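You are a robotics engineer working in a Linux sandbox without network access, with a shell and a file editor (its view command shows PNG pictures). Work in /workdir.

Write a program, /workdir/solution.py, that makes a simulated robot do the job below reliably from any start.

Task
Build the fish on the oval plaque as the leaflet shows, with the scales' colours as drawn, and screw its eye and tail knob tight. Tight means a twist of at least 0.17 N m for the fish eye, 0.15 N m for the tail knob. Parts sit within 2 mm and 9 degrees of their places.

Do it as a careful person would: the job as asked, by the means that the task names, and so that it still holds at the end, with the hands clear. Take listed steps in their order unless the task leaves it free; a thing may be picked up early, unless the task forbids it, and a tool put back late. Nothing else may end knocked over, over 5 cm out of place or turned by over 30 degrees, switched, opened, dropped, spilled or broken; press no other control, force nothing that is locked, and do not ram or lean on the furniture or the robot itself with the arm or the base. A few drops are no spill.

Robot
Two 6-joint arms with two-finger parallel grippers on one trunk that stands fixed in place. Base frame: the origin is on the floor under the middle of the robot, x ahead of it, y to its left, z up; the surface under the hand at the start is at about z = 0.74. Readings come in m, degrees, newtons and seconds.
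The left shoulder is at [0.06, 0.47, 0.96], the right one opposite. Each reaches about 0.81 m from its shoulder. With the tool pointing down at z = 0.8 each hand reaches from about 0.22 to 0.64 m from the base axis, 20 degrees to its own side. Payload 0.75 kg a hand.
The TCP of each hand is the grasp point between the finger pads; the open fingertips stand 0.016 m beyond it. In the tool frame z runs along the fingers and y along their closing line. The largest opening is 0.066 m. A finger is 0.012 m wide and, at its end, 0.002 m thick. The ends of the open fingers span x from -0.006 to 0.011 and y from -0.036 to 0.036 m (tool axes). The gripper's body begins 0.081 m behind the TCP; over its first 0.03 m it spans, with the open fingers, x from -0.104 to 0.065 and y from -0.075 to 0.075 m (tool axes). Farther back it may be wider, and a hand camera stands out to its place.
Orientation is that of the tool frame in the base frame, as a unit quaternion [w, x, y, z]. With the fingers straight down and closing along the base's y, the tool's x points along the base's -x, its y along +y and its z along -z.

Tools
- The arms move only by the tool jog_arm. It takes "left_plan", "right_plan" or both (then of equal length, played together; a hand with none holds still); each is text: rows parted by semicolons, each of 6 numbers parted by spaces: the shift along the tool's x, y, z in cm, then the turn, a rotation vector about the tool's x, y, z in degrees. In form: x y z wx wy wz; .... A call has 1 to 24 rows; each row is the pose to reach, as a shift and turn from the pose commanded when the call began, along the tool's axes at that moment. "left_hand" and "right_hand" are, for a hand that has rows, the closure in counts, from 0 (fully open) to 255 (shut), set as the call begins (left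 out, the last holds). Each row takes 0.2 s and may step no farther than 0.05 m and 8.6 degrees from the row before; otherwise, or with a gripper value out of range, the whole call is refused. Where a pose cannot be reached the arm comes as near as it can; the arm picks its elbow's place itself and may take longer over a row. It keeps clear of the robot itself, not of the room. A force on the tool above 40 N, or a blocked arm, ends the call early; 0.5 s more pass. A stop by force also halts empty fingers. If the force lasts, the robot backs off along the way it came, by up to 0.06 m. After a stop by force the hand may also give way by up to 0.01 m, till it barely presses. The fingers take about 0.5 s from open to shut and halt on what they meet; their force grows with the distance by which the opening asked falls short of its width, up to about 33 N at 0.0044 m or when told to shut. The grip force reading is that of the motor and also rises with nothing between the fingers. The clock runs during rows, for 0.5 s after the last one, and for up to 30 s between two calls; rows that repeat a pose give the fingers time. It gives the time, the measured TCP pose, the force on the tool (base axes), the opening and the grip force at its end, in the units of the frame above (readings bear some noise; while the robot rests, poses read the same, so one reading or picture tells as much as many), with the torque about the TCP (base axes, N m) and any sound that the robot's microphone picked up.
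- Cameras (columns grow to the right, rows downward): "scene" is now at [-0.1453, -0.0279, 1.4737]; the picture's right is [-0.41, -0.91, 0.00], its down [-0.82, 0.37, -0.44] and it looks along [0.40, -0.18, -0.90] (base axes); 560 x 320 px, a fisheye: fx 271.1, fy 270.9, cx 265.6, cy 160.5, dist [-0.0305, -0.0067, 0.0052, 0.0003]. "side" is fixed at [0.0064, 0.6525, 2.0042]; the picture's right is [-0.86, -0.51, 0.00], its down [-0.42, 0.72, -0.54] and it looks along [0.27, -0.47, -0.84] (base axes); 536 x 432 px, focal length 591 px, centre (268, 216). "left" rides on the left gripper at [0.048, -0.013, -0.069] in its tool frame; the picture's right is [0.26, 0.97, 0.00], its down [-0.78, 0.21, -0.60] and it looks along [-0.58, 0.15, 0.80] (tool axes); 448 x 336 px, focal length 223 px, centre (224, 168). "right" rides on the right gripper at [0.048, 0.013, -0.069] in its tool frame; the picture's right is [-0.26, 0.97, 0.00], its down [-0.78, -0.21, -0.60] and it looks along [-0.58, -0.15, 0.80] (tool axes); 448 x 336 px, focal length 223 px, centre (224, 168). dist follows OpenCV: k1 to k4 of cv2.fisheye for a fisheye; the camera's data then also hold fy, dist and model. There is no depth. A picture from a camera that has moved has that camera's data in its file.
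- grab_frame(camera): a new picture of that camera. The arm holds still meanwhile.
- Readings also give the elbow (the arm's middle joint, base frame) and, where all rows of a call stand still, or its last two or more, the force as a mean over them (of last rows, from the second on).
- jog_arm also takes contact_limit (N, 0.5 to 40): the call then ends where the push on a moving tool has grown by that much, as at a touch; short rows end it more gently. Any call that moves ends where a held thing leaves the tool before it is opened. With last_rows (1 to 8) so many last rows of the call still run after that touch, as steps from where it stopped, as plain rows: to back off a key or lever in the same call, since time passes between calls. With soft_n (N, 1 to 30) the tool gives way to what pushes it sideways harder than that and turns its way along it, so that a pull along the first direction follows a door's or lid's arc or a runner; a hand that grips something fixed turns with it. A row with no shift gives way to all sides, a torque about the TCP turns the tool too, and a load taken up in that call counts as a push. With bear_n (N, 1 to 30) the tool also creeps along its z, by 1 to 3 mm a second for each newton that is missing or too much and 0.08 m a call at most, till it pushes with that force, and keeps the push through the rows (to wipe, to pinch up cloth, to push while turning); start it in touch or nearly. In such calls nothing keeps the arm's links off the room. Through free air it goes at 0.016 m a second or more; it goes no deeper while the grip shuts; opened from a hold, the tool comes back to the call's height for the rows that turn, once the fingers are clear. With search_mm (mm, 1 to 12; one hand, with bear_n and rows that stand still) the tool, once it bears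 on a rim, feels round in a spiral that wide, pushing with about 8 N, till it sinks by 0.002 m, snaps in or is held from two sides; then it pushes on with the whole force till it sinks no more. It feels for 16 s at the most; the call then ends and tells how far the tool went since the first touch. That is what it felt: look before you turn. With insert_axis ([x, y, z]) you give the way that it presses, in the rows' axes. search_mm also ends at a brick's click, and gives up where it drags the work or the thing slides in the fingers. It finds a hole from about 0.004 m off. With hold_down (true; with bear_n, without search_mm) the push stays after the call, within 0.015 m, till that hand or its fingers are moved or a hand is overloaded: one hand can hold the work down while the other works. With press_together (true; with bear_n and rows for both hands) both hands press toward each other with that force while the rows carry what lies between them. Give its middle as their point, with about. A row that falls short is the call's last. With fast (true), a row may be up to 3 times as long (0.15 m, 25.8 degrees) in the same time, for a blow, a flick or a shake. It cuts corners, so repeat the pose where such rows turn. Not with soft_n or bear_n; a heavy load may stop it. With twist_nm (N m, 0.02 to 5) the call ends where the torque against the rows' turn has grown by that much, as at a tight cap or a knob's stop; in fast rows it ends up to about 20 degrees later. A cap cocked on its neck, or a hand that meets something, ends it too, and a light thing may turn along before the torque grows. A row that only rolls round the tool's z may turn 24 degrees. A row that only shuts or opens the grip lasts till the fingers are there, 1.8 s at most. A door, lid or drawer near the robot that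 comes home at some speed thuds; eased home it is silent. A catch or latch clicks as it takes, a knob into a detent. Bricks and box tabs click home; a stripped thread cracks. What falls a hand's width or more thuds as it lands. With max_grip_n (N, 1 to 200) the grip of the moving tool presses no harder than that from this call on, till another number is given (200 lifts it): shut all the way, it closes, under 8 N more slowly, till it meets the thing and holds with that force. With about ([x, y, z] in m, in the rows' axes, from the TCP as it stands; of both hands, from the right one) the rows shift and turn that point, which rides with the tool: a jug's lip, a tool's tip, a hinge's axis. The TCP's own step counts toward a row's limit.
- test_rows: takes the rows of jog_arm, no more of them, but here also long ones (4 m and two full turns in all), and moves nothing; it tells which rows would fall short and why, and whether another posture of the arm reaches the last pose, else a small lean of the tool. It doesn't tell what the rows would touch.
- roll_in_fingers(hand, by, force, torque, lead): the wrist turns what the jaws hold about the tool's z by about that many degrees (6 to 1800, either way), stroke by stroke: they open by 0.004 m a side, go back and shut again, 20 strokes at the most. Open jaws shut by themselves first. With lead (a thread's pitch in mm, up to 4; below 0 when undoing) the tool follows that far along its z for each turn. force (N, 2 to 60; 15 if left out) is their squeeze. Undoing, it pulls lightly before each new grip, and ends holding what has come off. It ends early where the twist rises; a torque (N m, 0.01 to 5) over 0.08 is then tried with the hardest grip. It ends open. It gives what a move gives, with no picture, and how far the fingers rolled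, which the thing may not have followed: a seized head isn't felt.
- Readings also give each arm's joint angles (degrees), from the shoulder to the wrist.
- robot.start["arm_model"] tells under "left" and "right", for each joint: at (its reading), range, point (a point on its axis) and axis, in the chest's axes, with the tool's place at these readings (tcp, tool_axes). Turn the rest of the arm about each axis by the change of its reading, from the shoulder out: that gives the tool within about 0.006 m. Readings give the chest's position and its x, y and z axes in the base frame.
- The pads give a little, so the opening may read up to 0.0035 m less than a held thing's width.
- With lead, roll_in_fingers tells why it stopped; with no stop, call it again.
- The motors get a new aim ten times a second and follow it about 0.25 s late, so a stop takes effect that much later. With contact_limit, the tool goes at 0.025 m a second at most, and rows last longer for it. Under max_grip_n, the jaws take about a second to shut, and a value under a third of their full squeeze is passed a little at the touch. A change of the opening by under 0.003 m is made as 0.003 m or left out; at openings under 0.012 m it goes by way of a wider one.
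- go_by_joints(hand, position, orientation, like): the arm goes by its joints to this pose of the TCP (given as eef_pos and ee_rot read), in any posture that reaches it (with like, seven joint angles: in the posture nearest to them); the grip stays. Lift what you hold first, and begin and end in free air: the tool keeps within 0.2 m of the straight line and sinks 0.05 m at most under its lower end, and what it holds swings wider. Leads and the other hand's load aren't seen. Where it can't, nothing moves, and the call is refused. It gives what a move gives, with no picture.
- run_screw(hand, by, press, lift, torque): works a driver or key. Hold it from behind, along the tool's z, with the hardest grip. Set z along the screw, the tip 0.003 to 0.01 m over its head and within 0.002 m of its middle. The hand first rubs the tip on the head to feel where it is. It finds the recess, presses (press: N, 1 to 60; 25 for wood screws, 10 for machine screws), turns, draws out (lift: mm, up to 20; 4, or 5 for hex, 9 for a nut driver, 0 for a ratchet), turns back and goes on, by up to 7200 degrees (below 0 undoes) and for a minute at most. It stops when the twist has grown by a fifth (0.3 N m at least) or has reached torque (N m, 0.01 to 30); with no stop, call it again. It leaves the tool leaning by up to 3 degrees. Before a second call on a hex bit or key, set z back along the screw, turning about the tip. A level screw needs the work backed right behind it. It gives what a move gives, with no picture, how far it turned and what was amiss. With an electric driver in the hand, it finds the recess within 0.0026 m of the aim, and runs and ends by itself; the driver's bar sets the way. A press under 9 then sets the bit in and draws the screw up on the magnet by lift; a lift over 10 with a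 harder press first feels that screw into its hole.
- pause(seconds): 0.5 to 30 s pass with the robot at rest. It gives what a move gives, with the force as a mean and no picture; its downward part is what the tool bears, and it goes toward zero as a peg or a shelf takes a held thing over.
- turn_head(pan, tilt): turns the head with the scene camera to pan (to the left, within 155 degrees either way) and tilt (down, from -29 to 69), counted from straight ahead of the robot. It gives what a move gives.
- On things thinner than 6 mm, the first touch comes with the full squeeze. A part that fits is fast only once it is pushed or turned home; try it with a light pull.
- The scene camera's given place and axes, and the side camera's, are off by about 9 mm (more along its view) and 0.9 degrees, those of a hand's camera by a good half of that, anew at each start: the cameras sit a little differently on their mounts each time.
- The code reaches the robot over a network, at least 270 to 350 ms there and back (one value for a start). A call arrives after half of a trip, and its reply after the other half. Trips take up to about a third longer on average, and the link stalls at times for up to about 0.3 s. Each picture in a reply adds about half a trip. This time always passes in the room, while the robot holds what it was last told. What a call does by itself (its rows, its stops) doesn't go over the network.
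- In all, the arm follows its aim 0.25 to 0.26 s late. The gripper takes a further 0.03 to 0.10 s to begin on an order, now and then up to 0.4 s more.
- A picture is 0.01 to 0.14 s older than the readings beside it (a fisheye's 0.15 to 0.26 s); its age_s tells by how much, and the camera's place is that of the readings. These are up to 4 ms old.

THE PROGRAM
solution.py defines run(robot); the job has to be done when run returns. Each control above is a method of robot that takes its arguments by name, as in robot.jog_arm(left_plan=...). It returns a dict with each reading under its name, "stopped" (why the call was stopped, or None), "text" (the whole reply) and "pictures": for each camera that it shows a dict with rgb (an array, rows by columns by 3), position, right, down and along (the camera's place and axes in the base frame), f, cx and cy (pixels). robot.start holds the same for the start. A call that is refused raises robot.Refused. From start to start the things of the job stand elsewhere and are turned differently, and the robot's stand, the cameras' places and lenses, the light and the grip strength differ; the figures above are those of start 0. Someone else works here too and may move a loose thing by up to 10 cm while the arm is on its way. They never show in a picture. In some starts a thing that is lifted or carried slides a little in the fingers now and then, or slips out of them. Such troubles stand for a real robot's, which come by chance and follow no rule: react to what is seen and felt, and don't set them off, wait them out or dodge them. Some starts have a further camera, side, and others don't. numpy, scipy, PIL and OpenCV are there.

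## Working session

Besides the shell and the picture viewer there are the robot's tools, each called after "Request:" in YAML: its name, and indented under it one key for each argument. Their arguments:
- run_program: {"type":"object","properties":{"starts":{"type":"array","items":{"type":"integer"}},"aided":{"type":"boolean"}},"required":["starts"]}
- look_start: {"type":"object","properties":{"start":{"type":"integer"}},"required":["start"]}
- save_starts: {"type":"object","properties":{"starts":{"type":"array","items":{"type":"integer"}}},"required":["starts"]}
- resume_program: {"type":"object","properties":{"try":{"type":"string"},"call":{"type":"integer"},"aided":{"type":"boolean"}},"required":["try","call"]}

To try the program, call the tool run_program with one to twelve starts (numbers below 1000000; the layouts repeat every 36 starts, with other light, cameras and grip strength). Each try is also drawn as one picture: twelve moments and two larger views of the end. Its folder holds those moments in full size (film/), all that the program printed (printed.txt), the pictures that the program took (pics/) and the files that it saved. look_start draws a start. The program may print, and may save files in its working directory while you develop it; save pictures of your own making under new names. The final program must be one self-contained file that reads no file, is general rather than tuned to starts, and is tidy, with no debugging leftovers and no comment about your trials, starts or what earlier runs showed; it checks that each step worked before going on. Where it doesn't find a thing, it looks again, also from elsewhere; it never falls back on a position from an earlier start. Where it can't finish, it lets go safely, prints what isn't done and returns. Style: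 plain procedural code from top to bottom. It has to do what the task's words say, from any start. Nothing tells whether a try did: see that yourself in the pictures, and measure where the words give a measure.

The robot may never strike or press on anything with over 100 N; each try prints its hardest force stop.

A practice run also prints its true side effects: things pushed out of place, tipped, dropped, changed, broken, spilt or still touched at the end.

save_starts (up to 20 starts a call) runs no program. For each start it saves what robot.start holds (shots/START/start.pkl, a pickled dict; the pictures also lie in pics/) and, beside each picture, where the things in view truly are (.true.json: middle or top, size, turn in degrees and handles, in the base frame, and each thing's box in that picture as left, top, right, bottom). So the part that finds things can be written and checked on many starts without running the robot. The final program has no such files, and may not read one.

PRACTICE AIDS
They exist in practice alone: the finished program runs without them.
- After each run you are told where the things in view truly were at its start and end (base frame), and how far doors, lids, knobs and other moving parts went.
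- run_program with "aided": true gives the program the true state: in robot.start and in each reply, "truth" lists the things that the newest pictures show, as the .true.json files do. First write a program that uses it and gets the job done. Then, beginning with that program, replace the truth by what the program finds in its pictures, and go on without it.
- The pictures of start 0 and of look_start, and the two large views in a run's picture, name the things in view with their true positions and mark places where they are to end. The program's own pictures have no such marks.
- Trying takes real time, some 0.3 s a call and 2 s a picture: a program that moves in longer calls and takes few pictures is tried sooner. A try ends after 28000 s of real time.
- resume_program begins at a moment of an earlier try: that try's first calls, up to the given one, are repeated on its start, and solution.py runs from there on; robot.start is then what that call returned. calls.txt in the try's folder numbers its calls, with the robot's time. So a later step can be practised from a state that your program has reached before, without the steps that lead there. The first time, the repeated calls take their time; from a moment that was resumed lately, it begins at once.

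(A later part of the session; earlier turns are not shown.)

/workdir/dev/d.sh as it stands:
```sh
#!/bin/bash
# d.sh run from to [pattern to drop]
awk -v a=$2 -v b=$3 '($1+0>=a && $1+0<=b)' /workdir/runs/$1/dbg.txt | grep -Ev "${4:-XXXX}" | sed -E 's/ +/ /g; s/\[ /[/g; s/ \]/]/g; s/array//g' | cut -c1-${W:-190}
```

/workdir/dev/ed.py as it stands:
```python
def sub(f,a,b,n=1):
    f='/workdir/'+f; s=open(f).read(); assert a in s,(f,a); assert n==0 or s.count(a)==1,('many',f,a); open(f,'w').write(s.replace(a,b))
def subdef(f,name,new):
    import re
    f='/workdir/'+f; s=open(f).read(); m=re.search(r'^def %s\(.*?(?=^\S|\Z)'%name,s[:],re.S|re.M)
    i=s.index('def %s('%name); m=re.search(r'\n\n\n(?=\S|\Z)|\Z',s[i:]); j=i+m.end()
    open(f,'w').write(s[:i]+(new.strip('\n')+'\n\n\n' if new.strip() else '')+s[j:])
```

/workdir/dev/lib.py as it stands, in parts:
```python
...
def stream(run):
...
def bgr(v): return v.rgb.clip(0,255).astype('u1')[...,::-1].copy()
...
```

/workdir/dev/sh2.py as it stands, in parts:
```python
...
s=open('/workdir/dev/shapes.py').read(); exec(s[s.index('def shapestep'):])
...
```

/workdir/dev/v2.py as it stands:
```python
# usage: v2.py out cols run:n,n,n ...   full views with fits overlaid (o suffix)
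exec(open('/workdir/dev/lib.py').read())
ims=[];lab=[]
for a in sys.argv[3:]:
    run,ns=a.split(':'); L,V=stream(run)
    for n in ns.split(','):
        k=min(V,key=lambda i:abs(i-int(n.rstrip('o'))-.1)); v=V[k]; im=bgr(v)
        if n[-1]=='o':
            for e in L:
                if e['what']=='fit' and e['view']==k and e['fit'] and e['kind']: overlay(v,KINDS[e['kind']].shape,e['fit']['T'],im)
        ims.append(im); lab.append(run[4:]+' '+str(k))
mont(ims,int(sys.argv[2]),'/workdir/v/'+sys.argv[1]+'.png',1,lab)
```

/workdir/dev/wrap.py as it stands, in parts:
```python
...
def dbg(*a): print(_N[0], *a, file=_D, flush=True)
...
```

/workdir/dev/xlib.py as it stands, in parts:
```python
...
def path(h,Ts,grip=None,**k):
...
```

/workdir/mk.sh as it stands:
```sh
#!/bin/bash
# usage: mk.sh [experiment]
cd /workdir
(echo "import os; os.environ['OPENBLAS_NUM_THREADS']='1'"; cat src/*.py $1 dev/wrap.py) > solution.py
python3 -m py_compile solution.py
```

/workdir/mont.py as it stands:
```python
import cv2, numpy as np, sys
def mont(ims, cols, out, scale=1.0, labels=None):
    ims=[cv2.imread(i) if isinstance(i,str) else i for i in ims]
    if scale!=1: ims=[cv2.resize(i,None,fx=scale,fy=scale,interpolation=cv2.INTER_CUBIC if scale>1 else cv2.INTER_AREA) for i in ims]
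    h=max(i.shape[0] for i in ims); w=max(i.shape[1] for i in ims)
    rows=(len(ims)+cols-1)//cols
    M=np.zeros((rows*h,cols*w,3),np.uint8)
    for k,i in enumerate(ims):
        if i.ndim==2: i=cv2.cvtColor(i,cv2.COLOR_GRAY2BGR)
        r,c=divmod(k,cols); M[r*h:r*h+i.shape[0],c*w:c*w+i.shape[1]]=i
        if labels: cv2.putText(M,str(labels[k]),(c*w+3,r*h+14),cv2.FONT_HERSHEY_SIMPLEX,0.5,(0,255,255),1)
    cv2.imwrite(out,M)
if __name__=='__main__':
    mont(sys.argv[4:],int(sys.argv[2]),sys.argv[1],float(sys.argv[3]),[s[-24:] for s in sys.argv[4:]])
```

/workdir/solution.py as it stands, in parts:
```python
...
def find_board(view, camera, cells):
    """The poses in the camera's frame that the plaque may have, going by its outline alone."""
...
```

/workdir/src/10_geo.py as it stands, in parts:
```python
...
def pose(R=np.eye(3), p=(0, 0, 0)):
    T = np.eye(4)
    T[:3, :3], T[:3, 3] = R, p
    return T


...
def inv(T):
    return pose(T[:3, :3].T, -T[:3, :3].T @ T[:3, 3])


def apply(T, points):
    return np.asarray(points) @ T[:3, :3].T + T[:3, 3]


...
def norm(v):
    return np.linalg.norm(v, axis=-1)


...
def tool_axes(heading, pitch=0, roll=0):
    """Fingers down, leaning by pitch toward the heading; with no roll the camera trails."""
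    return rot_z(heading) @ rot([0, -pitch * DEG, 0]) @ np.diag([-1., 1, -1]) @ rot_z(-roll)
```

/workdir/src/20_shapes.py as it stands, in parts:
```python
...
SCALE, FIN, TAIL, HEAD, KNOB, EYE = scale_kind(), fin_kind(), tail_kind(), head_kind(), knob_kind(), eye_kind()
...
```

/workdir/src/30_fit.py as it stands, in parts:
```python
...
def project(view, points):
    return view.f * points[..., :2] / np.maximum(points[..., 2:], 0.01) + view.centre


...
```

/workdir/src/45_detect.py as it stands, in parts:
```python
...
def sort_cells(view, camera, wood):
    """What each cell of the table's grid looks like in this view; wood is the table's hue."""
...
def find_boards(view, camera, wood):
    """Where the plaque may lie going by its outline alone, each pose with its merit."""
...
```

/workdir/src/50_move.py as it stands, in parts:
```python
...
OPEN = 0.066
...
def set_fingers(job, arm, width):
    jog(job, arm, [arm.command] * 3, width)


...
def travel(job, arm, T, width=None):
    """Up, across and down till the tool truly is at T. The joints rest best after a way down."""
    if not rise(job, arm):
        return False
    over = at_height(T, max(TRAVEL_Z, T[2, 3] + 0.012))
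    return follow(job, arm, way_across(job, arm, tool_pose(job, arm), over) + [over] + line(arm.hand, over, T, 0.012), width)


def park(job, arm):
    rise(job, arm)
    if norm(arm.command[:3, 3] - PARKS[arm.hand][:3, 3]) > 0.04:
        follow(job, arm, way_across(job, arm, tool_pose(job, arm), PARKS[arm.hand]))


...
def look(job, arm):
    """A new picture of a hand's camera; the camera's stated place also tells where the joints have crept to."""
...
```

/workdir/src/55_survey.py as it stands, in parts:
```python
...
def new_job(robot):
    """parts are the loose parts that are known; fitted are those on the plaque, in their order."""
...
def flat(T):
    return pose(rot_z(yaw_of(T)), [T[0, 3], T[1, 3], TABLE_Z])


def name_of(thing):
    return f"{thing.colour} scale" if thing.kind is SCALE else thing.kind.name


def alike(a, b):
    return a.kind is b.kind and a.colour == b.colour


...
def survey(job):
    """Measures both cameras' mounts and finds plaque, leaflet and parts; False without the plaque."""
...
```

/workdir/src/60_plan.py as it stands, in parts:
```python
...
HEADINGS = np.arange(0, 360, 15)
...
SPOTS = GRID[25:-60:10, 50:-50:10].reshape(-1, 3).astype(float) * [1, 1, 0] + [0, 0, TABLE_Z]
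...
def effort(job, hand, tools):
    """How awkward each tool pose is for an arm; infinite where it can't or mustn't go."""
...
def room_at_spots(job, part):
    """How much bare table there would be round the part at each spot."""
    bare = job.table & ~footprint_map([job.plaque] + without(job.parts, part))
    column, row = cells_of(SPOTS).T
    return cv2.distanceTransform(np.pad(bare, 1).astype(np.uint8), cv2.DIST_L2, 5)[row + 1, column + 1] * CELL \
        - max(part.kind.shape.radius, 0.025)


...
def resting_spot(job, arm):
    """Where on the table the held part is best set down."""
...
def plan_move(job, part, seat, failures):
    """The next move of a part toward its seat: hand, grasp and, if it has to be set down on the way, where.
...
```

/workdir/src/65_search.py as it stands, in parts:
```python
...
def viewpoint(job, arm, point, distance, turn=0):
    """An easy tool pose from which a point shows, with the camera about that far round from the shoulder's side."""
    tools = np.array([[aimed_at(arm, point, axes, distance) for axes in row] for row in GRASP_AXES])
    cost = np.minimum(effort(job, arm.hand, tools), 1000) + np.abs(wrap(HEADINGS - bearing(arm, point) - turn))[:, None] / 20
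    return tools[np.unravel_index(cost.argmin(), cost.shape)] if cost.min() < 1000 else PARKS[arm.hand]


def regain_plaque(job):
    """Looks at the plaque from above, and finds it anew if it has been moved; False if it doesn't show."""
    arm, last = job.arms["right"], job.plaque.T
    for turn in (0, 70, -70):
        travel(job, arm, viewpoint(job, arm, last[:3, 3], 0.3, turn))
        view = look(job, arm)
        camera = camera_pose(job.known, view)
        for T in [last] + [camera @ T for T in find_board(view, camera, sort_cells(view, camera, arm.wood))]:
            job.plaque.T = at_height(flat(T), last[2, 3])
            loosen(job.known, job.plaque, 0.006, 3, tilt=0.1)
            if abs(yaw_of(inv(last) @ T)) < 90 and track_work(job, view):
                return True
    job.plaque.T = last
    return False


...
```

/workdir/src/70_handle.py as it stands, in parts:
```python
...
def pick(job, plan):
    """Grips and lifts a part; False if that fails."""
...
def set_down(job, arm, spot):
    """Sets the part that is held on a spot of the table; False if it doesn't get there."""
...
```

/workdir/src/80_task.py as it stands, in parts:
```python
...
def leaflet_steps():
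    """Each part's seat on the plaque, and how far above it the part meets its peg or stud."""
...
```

View /workdir/v/a.png

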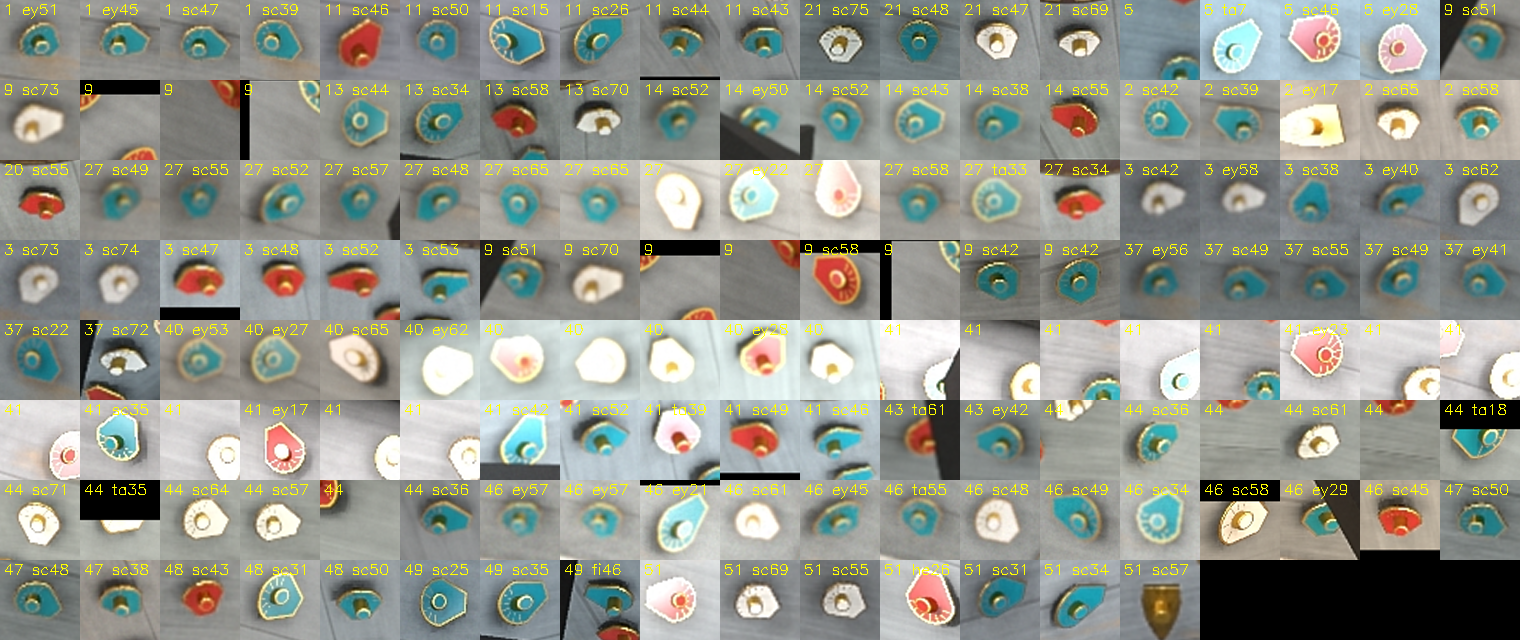

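```bash
cd /workdir && python3 - <<'E'
import sys; sys.path.insert(0,'dev')
from ed import *
sub('src/65_search.py','[camera @ T for T in find_board(view, camera, sort_cells(view, camera, arm.wood))]','[T for _, T in find_boards(view, camera, arm.wood)]')
E
cat > dev/x10.py <<'E'
def run(robot):
    job = new_job(robot); survey(job); steps = leaflet_steps(); rng = np.random.default_rng(int(robot.start['left_eef_pos'][0] * 1e4))
    done = []
    for i in (0, 1, 17, 18, 3, 4, 6, 5, 7, 10, 2, 16):
        step = steps[i]
        plans = [plan_move(job, p, step.seat, 0) for p in job.parts if alike(p, step) and not any(p is d for d in done)]
        plan = min(plans, key=lambda p: p.cost, default=None)
        if plan is None or np.isinf(plan.cost): continue
        arm, part = plan.arm, plan.part; done.append(part)
        park(job, job.arms['left' if arm.hand == 'right' else 'right'])
        if not pick(job, plan): arm.load = None; continue
        room = room_at_spots(job, part); ok = np.flatnonzero(room > min(0.04, room.max() - .01))
        roll_ = rng.uniform(-40, 40)
        tools = np.array([pose(tool_axes(h, 85 if part.kind in (SCALE, FIN) else 45, roll_), SPOTS[k] + [0, 0, 0.105]) for k in ok for h in HEADINGS])
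        cost = effort(job, arm.hand, tools) + 30 * norm(tools[:, :2, 3] - [0.43, 0.25 if arm.hand == 'left' else -0.55])
        T = tools[cost.argmin()]
        if np.isinf(cost.min()): set_down(job, arm, resting_spot(job, arm)); continue
        travel(job, arm, T); set_fingers(job, arm, OPEN); arm.load = None
        part.T = flat(T @ arm.held); dbg('=====', name_of(part), part.T[:2, 3])
        for turn, d in ((0, 0.2), (90, 0.14), (-90, 0.14)):
            travel(job, arm, viewpoint(job, arm, part.T[:3, 3], d, turn)); look(job, arm)
        dbg('TRUE', [(t['name'], t['centre'], t['yaw'], t['tilt'], t['foot_top_z']) for t in _TR[0] if norm(np.array(t['centre'][:2]) - part.T[:2, 3]) < .08])
E
./mk.sh dev/x10.py
```

```text
(no output)
```

Request:
run_program:
  starts: [43,44,49,37]
  aided: true

```text
start 43: the program ran to its end; ended at 560 s after 270 calls; force stops 0; side effects: none; picture: runs/022_start43/film.png
truly, at the start (base frame, m): oval plaque middle [0.425, -0.148, 0.764], turned -90.0 degrees; fish tail middle [0.49, -0.438, 0.748], turned 173.0 degrees; fish fin middle [0.613, -0.49, 0.749], turned -132.0 degrees; fish fin middle [0.324, -0.605, 0.749], turned 42.0 degrees; teal fish scale middle [0.37, 0.224, 0.751], turned -62.0 degrees; red fish scale middle [0.441, 0.368, 0.75], turned -157.0 degrees; red fish scale middle [0.267, 0.231, 0.751], turned -105.0 degrees; white fish scale middle [0.585, 0.164, 0.75], turned -129.0 degrees; teal fish scale middle [0.594, -0.129, 0.75], turned -166.0 degrees; white fish scale middle [0.297, 0.316, 0.75], turned 160.0 degrees; teal fish scale middle [0.516, 0.162, 0.75], turned -81.0 degrees; red fish scale middle [0.44, 0.253, 0.75], turned -159.0 degrees; red fish scale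 middle [0.573, 0.247, 0.75], turned 167.0 degrees; teal fish scale middle [0.581, 0.075, 0.75], turned -128.0 degrees; red fish scale middle [0.307, 0.074, 0.75], turned 87.0 degrees; white fish scale middle [0.509, 0.083, 0.751], turned -56.0 degrees
truly, at the end (base frame, m): oval plaque middle [0.425, -0.148, 0.764], turned -90.0 degrees; fish tail middle [0.562, -0.383, 0.748], turned -124.0 degrees; fish fin middle [0.553, -0.699, 0.747], turned -17.0 degrees; fish fin middle [0.408, -0.423, 0.749], turned -56.0 degrees; teal fish scale middle [0.411, 0.203, 0.751], turned -98.0 degrees; red fish scale middle [0.441, 0.368, 0.75], turned -157.0 degrees; red fish scale middle [0.267, 0.231, 0.751], turned -105.0 degrees; white fish scale middle [0.585, 0.164, 0.75], turned -129.0 degrees; teal fish scale middle [0.275, -0.618, 0.75], turned 27.0 degrees; white fish scale middle [0.524, 0.371, 0.751], turned 38.0 degrees; teal fish scale middle [0.516, 0.162, 0.75], turned -81.0 degrees; red fish scale middle [0.437, 0.269, 0.75], turned 25.0 degrees; red fish scale middle [0.573, 0.247, 0.75], turned 167.0 degrees; teal fish scale middle [0.581, 0.075, 0.75], turned -128.0 degrees; red fish scale middle [0.543, -0.65, 0.749], turned -103.0 degrees; white fish scale middle [0.509, 0.083, 0.751], turned -56.0 degrees
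real 419 s, cpu 37 s

start 44: the program ran to its end; ended at 550 s after 261 calls; force stops 4, the hardest at 52 N; side effects: none; picture: runs/022_start44/film.png
truly, at the start (base frame, m): oval plaque middle [0.398, -0.157, 0.764], turned -89.0 degrees; fish tail middle [0.5, -0.421, 0.748], turned 13.0 degrees; fish fin middle [0.48, -0.608, 0.749], turned 106.0 degrees; fish fin middle [0.313, -0.667, 0.749], turned 50.0 degrees; teal fish scale middle [0.347, 0.187, 0.751], turned -91.0 degrees; red fish scale middle [0.379, 0.272, 0.75], turned -104.0 degrees; red fish scale middle [0.27, 0.237, 0.751], turned -96.0 degrees; white fish scale middle [0.58, 0.222, 0.75], turned -2.0 degrees; teal fish scale middle [0.425, 0.187, 0.75], turned -83.0 degrees; white fish scale middle [0.444, 0.36, 0.75], turned 83.0 degrees; teal fish scale middle [0.284, 0.398, 0.75], turned 127.0 degrees; red fish scale middle [0.244, 0.089, 0.751], turned -48.0 degrees; red fish scale middle [0.279, 0.299, 0.75], turned 171.0 degrees; teal fish scale middle [0.476, 0.065, 0.75], turned 153.0 degrees; red fish scale middle [0.641, 0.19, 0.75], turned -101.0 degrees; white fish scale middle [0.405, 0.11, 0.75], turned -22.0 degrees
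truly, at the end (base frame, m): oval plaque middle [0.398, -0.157, 0.764], turned -89.0 degrees; fish tail middle [0.538, -0.455, 0.748], turned 28.0 degrees; fish fin middle [0.38, -0.529, 0.75], turned 139.0 degrees; fish fin middle [0.433, -0.508, 0.75], turned -173.0 degrees; teal fish scale middle [0.489, 0.274, 0.75], turned 154.0 degrees; red fish scale middle [0.361, 0.193, 0.75], turned -129.0 degrees; red fish scale middle [0.27, 0.237, 0.751], turned -96.0 degrees; white fish scale middle [0.58, 0.222, 0.75], turned -2.0 degrees; teal fish scale middle [0.387, 0.093, 0.751], turned 39.0 degrees; white fish scale middle [0.444, 0.36, 0.75], turned 83.0 degrees; teal fish scale middle [0.284, 0.398, 0.75], turned 127.0 degrees; red fish scale middle [0.376, -0.557, 0.75], turned 115.0 degrees; red fish scale middle [0.279, 0.299, 0.75], turned 171.0 degrees; teal fish scale middle [0.476, 0.065, 0.75], turned 153.0 degrees; red fish scale middle [0.641, 0.19, 0.75], turned -101.0 degrees; white fish scale middle [0.341, 0.187, 0.751], turned -28.0 degrees
real 405 s, cpu 35 s

start 49: the program ran to its end; ended at 635 s after 288 calls; force stops 0; side effects: none; picture: runs/022_start49/film.png
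truly, at the start (base frame, m): oval plaque middle [0.388, -0.27, 0.764], turned -86.0 degrees; fish tail middle [0.465, -0.525, 0.748], turned -90.0 degrees; fish fin middle [0.412, -0.781, 0.749], turned 43.0 degrees; fish fin middle [0.413, -0.671, 0.749], turned 85.0 degrees; teal fish scale middle [0.317, 0.109, 0.75], turned 102.0 degrees; red fish scale middle [0.52, 0.036, 0.75], turned 9.0 degrees; red fish scale middle [0.236, 0.138, 0.751], turned -130.0 degrees; white fish scale middle [0.219, 0.231, 0.75], turned -8.0 degrees; teal fish scale middle [0.483, 0.267, 0.75], turned -167.0 degrees; white fish scale middle [0.346, -0.037, 0.75], turned 48.0 degrees; teal fish scale middle [0.516, 0.101, 0.75], turned -108.0 degrees; red fish scale middle [0.211, 0.053, 0.751], turned -70.0 degrees; red fish scale middle [0.415, 0.175, 0.751], turned -52.0 degrees; teal fish scale middle [0.51, -0.033, 0.75], turned -31.0 degrees; red fish scale middle [0.437, 0.099, 0.75], turned 175.0 degrees; white fish scale middle [0.343, 0.188, 0.75], turned 108.0 degrees
truly, at the end (base frame, m): oval plaque middle [0.388, -0.27, 0.764], turned -86.0 degrees; fish tail middle [0.302, 0.023, 0.748], turned 1.0 degrees; fish fin middle [0.541, -0.622, 0.747], turned -112.0 degrees; fish fin middle [0.241, -0.69, 0.75], turned 139.0 degrees; teal fish scale middle [0.441, -0.843, 0.75], turned -158.0 degrees; red fish scale middle [0.52, 0.036, 0.75], turned 9.0 degrees; red fish scale middle [0.236, 0.138, 0.751], turned -130.0 degrees; white fish scale middle [0.219, 0.231, 0.75], turned -8.0 degrees; teal fish scale middle [0.483, 0.267, 0.75], turned -167.0 degrees; white fish scale middle [0.34, -0.769, 0.749], turned 111.0 degrees; teal fish scale middle [0.516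, 0.101, 0.75], turned -108.0 degrees; red fish scale middle [0.211, 0.053, 0.751], turned -70.0 degrees; red fish scale middle [0.395, 0.147, 0.751], turned -126.0 degrees; teal fish scale middle [0.473, -0.801, 0.751], turned -167.0 degrees; red fish scale middle [0.408, 0.349, 0.751], turned 64.0 degrees; white fish scale middle [0.343, 0.188, 0.75], turned 108.0 degrees
real 466 s, cpu 37 s

start 37: the program ran to its end; ended at 582 s after 279 calls; force stops 0; side effects: none; picture: runs/022_start37/film.png
truly, at the start (base frame, m): oval plaque middle [0.375, -0.248, 0.764], turned -90.0 degrees; fish tail middle [0.531, -0.577, 0.748], turned 68.0 degrees; fish fin middle [0.519, -0.732, 0.749], turned 41.0 degrees; fish fin middle [0.409, -0.743, 0.749], turned 25.0 degrees; teal fish scale middle [0.492, 0.259, 0.75], turned 64.0 degrees; red fish scale middle [0.415, 0.272, 0.75], turned 160.0 degrees; red fish scale middle [0.334, 0.104, 0.75], turned 89.0 degrees; white fish scale middle [0.4, -0.024, 0.751], turned -92.0 degrees; teal fish scale middle [0.469, 0.023, 0.751], turned -41.0 degrees; white fish scale middle [0.265, 0.05, 0.75], turned 168.0 degrees; teal fish scale middle [0.471, 0.114, 0.75], turned -74.0 degrees; red fish scale middle [0.334, 0.226, 0.75], turned -138.0 degrees; red fish scale middle [0.242, 0.123, 0.75], turned -18.0 degrees; teal fish scale middle [0.55, 0.086, 0.75], turned 81.0 degrees; red fish scale middle [0.334, 0.026, 0.751], turned -63.0 degrees; white fish scale middle [0.398, 0.138, 0.75], turned -110.0 degrees
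truly, at the end (base frame, m): oval plaque middle [0.375, -0.248, 0.764], turned -90.0 degrees; fish tail middle [0.498, -0.615, 0.748], turned 46.0 degrees; fish fin middle [0.631, -0.764, 0.748], turned -42.0 degrees; fish fin middle [0.363, -0.692, 0.749], turned 14.0 degrees; teal fish scale middle [0.492, 0.259, 0.75], turned 64.0 degrees; red fish scale middle [0.415, 0.272, 0.75], turned 160.0 degrees; red fish scale middle [0.278, -0.853, 0.75], turned 178.0 degrees; white fish scale middle [0.271, -0.598, 0.75], turned -113.0 degrees; teal fish scale middle [0.45, -0.775, 0.75], turned -2.0 degrees; white fish scale middle [0.265, 0.05, 0.75], turned 168.0 degrees; teal fish scale middle [0.318, 0.301, 0.751], turned -119.0 degrees; red fish scale middle [0.334, 0.226, 0.75], turned -138.0 degrees; red fish scale middle [0.242, 0.123, 0.75], turned -18.0 degrees; teal fish scale middle [0.55, 0.086, 0.75], turned 81.0 degrees; red fish scale middle [0.328, -0.647, 0.749], turned -49.0 degrees; white fish scale middle [0.398, 0.138, 0.75], turned -110.0 degrees
real 436 s, cpu 36 s
```

```bash
cd /workdir; grep -h -B3 STOPPED runs/022_start44/dbg.txt | grep -v " fit " | cut -c1-170 | head -14; cat > /tmp/c.py <<'E'
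exec(open('/workdir/dev/lib.py').read())
import re
ims=[];lab=[];D=[]
for run in sorted(os.path.basename(r) for r in glob.glob('runs/022_*')):
    L,V=stream(run); txt=open('runs/'+run+'/dbg.txt').read()
    for m in re.finditer(r'(\d+) ===== (.*?) \[(.*?)\].*?(\d+) TRUE (.*?)\n',txt,re.S):
        vs=[v for n,v in V.items() if int(m[1])<n<=int(m[4])]; p=np.r_[np.array(m[3].split(),float),.75]; tr=[t for t in eval(m[5]) if all(w in t[0] for w in m[2].split())]
        t=min(tr,key=lambda t:norm(np.array(t[1])-p),default=None); D.append((run,m[2],p,t,[v.n for v in vs]))
        if t and t[3]<3 or m[2]=='head': continue
        print(run,m[2],t and t[2:],[v.n for v in vs])
        for v in vs[1:]:
            c=project(v,apply(inv(v.C),t[1] if t else p)); r=60 if t else 110; z=75/r
            ims.append(cv2.warpAffine(bgr(v),np.array([[z,0,75-c[0]*z],[0,z,75-c[1]*z]]),(150,150),flags=cv2.INTER_CUBIC)); lab.append('%s:%d %s'%(run[9:],v.n,t and t[3] or ''))
mont(ims,10,'v/a.png',1,lab); pickle.dump(D,open('cache/falls.p','wb'))
E
python3 /tmp/c.py
```

```text
91 sighted [ 3.4  -2.62 -5.96 -0.17 -0.09  0.  ] tool off [ 3.47  1.08 -3.38 -0.41  0.63 -0.01]
93 sighted [ 3.33 -2.76 -6.98 -0.32 -0.15 -0.  ] tool off [ 3.88  1.17 -4.24 -0.58  0.82 -0.07]
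94 STOPPED jog_arm stopped in row 1 (right hand): the force on the tool passed its limit at 52 N (the readings are from after the stop); the commanded pose is now the mea
96 sighted [ 3.04 -2.53 -6.95 -0.45 -0.21 -0.  ] tool off [ 3.82  1.11 -4.53 -0.54  0.89 -0.5 ]
97 STOPPED jog_arm stopped in row 2 (right hand): the force on the tool passed its limit at 50 N (the readings are from after the stop); the commanded pose is now the mea
99 sighted [ 2.85 -2.24 -6.6  -0.57 -0.28  0.  ] tool off [ 3.22  1.07 -4.44 -0.26  0.91 -1.61]
100 STOPPED jog_arm stopped in row 1 (right hand): the force on the tool passed its limit at 44 N (the readings are from after the stop); the commanded pose is now the me
102 sighted [ 2.96 -2.23 -6.52 -0.71 -0.37  0.  ] tool off [ 3.5   0.95 -4.55 -0.22  1.03 -2.06]
103 STOPPED jog_arm stopped in row 1 (right hand): the force on the tool passed its limit at 42 N (the readings are from after the stop); the commanded pose is now the me
--
227 sighted [ 3.77 -2.86  0.95  0.15 -0.13  0.11] tool off [ 0.06  0.2  -0.33  0.23  0.15  0.23]
228 grip 0.0215
231 STOPPED jog_arm stopped in row 6 (right hand): the held thing left the tool; the commanded pose is now the measured one
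022_start37 fin None [57, 59, 63]
022_start37 tail knob None [79, 81, 85]
022_start37 teal scale (-2.0, 138, [0.723, 0.776]) [125, 127, 131]
022_start37 red scale (-49.0, 146, [0.728, 0.77]) [147, 149, 153]
022_start37 white scale (-113.0, 138, [0.723, 0.776]) [169, 171, 175]
022_start37 red scale None [195, 197, 201]
022_start37 red scale None [236, 238, 242]
022_start43 fin None [58, 60, 64]
022_start43 fin None [77, 79, 83]
022_start43 tail knob None [96, 98, 102]
022_start43 eye None [115, 117, 121]
022_start43 red scale (-103.0, 146, [0.728, 0.77]) [156, 158, 162]
022_start43 red scale None [198, 200, 204]
022_start43 red scale (25.0, 138, [0.723, 0.776]) [241, 243, 247]
022_start44 fin (136.0, 125, [0.725, 0.774]) [58, 60, 64]
022_start44 fin None [78, 80, 84]
022_start44 eye None [117, 119, 123]
022_start44 red scale (115.0, 138, [0.723, 0.776]) [172, 174, 178]
022_start44 red scale (-129.0, 180, [0.74, 0.761]) [213, 215, 219]
022_start44 tail None [235, 237, 241]
022_start49 fin (-111.0, 163, [0.727, 0.766]) [56, 58, 62]
022_start49 fin None [76, 78, 82]
022_start49 tail knob None [95, 97, 101]
022_start49 eye None [116, 118, 122]
022_start49 red scale None [157, 159, 163]
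022_start49 white scale (111.0, 146, [0.728, 0.77]) [180, 182, 186]
```

View /workdir/v/a.png

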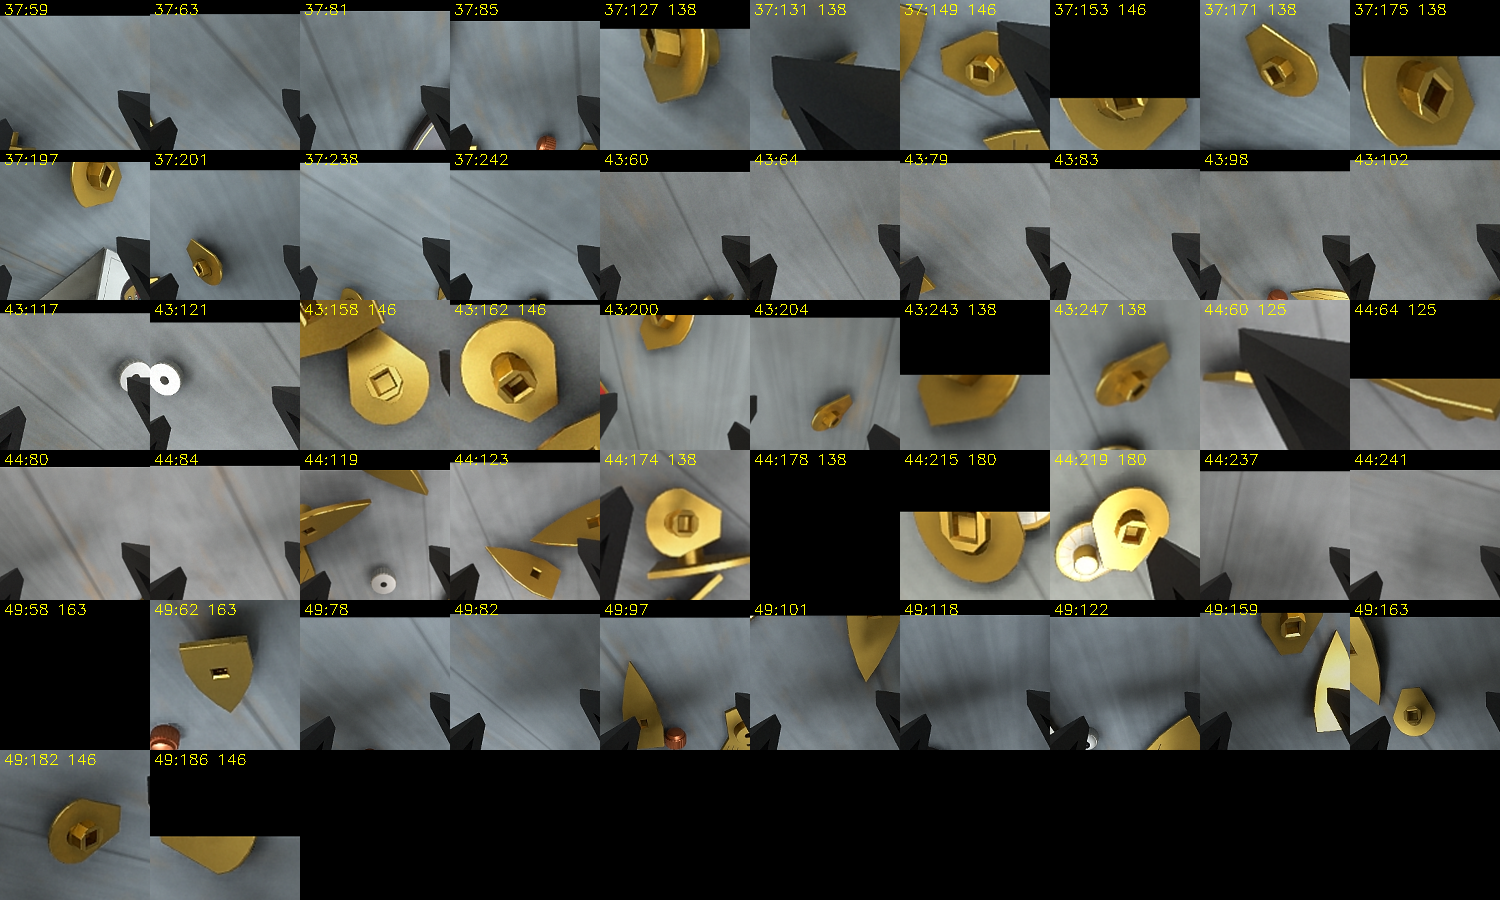

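```bash
cd /workdir && dev/d.sh 022_start44 84 94 | cut -c1-150; cat dev/sh2.py; python3 - <<'E'
import sys
sys.argv=['']
exec(open('/workdir/dev/lib.py').read())
from collections import Counter
C=Counter()
for r in glob.glob('runs/022_*'):
    L,V=stream(os.path.basename(r)); S=set()
    for e in L:
        if e['what']=='call':
            for t in e['r'].get('truth') or []:
                if t['centre'][2]<.765 and t['tilt']>3: S.add((t['name'].split()[-1],t['tilt'],round(t['centre'][0],2),round(t['centre'][1],2)))
    C.update(s[:2] for s in S)
print(sorted(C.items()))
E
python3 dev/v2.py a 3 022_start44:87o,89o,93o 022_start43:158,162 022_start49:95
```

```text
84 TRUE []
87 fit track_part 87 tail knob 0.60 strain 1.2 x [3.82 -2.08 -2.15 -0.01 -0.05 -0.75]
87 sighted [3.41 -2.01 -1.78 0. 0.02 0.] tool off [19.15 1.73 -37.23 0.05 -0.27 -0.11]
89 fit track_part 89 tail knob 0.61 strain 1.0 x [0.68 -0.33 -2.04 -0.08 -0.18 0.51]
89 sighted [3.46 -2.16 -3.44 -0.04 -0.02 -0.] tool off [8.64 0.64 -14.94 -0.09 0.2 -0.38]
91 fit track_part 91 tail knob 0.76 strain 2.6 x [0.74 -0.84 -3.04 -0.22 -0.28 2.07]
91 sighted [3.4 -2.62 -5.96 -0.17 -0.09 0.] tool off [3.47 1.08 -3.38 -0.41 0.63 -0.01]
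93 fit track_part 93 tail knob 0.79 strain 0.9 x [0.26 -0.35 -1.2 -0.24 -0.2 1.3]
93 sighted [3.33 -2.76 -6.98 -0.32 -0.15 -0.] tool off [3.88 1.17 -4.24 -0.58 0.82 -0.07]
94 STOPPED jog_arm stopped in row 1 (right hand): the force on the tool passed its limit at 52 N (the readings are from after the stop); the commanded
exec(open('/workdir/dev/lib.py').read())
s=open('/workdir/dev/shapes.py').read(); exec(s[s.index('def shapestep'):])
def knob(g):
    return make_shape(turned(1,[(g.r-.5,g.z0-.5),(g.r,g.z0),(g.r,g.z1)])+turned(2,[(g.r1,g.z1),(g.r1-1,g.z1+1)])+turned(3,[(g.r2,g.z2),(g.r3,g.z3)])+turned(4,[(g.r3,g.z3),(g.r3/2,g.z4)]))
def eye(g):
    return make_shape(turned(1,[(g.r-.5,g.z0-.5),(g.r,g.z0),(g.r,g.z1)])+face(2,circle(g.r),g.z1)+turned(3,[(g.r2,g.z2),(g.r3,g.z3),(g.r4,g.z4)])+face(4,circle(g.rp),g.zp))
def scale(g):
    rim,enamel=[mirrored(np.r_[[[g.xe-w,g.ye-.6*w]],polar(1,np.linspace(g.a0,180,7))*[g.rx-w,g.ry-w]+[g.cx,0]]) for w in(0,g.w)]; s=g.sl/20
    ribs=[polar(np.array([g.r1,g.r2]),180+g.da*k)+[g.cx,0] for k in range(-3,4)]
    stem=np.r_[level(circle(g.rk),g.z0,s),level(circle(g.rk),g.zk)]
    return make_shape(wall(1,rim,g.z0-g.t,g.z0,s)+face(2,rim,g.z0,s)+face(3,enamel,g.z0,s)+strokes(4,ribs,.4,g.z0,s)+[(5,stem,True)]+face(6,circle(g.rk),g.zk)+face(7,circle(g.rc),g.h))
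def fin(g):
    o=mirrored([(g.x0,g.y0),(g.x1,g.y1),(g.x2,g.y2),(g.x3,g.y3),(g.x4,0)]); l=both_sides([[(g.p,0),(g.u0,0)],[(g.p,g.q1),(g.u1,g.v1)],[(g.p,g.q2),(g.u2,g.v2)]])
    return make_shape(wall(1,o,g.zb,g.z0)+face(2,o,g.z0)+strokes(3,l,.3,g.z0)+turned(4,[(g.rk,g.z0),(g.rk,g.zk)])+face(5,circle(g.rk),g.zk)+face(6,circle(g.rc),g.h))
G={'tail knob':dict(r=10.4,r1=10.3,z0=1,z1=11.2,r2=8.5,z2=12.5,r3=7.8,z3=15.2,z4=16.3),'eye':dict(r=11.2,z0=1,z1=12.7,r2=10.5,z2=14.6,r3=9.5,z3=16.8,r4=5,z4=19,rp=5.25,zp=19),
 'scale':dict(xe=26.5,ye=7.7,a0=89,rx=18.5,ry=19,cx=2.85,w=1.5,sl=2.8,r1=10,r2=17,da=22.5,rk=6.2,z0=10.2,zk=20.1,t=1.1,rc=4.8,h=21),
 'fin':dict(x0=-23.7,y0=15.7,x1=-4,y1=17.7,x2=16,y2=14.7,x3=36,y3=7.7,x4=51.2,p=11,u0=47.5,q1=4,u1=36.6,v1=4.8,q2=8,u2=25.6,v2=9.6,zb=.5,z0=3.9,rk=7.55,zk=17.5,rc=7.25,h=18)}
FN={'tail knob':knob,'eye':eye,'scale':scale,'fin':fin}
if os.path.exists('/workdir/dev/g2.pkl'): G.update(pickle.load(open('/workdir/dev/g2.pkl','rb')))
RUNS=['013_start5','013_start9','013_start11','013_start21']
OBS=[]
for run in RUNS:
    L,V=stream(run)
    for e in L:
        if e['what']=='roll':
            v=V[e['view']]; k=KINDS[e['kind']]; T0=inv(v.C)@flat(v.C@e['T']); sp=variances(.004,5,.003,.5)
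            f=fit_shape(v,k.shape,T0,sp,levels_for(v,k,T0))
            if f and f.score>.3: OBS.append(Record(v=v,T0=T0,spread=sp,T=f.T,kind=k.name,run=run,score=f.score))
def tri(name):
    out=[]
    for run in RUNS:
        o=[o for o in OBS if o.run==run and o.kind==name]
        if len(o)<4: out.append('-'); continue
        A=np.concatenate([np.c_[np.eye(3),-(x.v.C[:3,:3]@x.T[:3,3])] for x in o]); b=np.concatenate([x.v.C[:3,3] for x in o]); s=np.linalg.lstsq(A,b,rcond=None)[0]
        out.append('s%.3f z%.1f (%.1f) rms%.2f sc%.2f'%(s[3],(s[2]-TABLE_Z)*1e3,np.mean([(x.v.C@x.T)[2,3]-TABLE_Z for x in o])*1e3,(A@s-b).std()*1e3,min(x.score for x in o)))
    print(name,' | '.join(out))
def refine(name,fixed,n=4):
    o=[o for o in OBS if o.kind==name]
    for i in range(n): G[name],sc,sd=shapestep(FN[name],G[name],o,fixed,1,1)
    print(name,'%.3f'%np.mean(sc),gstr(G[name])); print(sd); tri(name); pickle.dump(G,open('/workdir/dev/g2.pkl','wb'))
[(('fin', 5), 1), (('fin', 125), 5), (('fin', 127), 1), (('fin', 130), 1), (('fin', 135), 1), (('fin', 138), 1), (('fin', 139), 1), (('fin', 159), 1), (('fin', 163), 2), (('scale', 10), 1), (('scale', 12), 1), (('scale', 138), 7), (('scale', 146), 3), (('scale', 180), 1)]
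```

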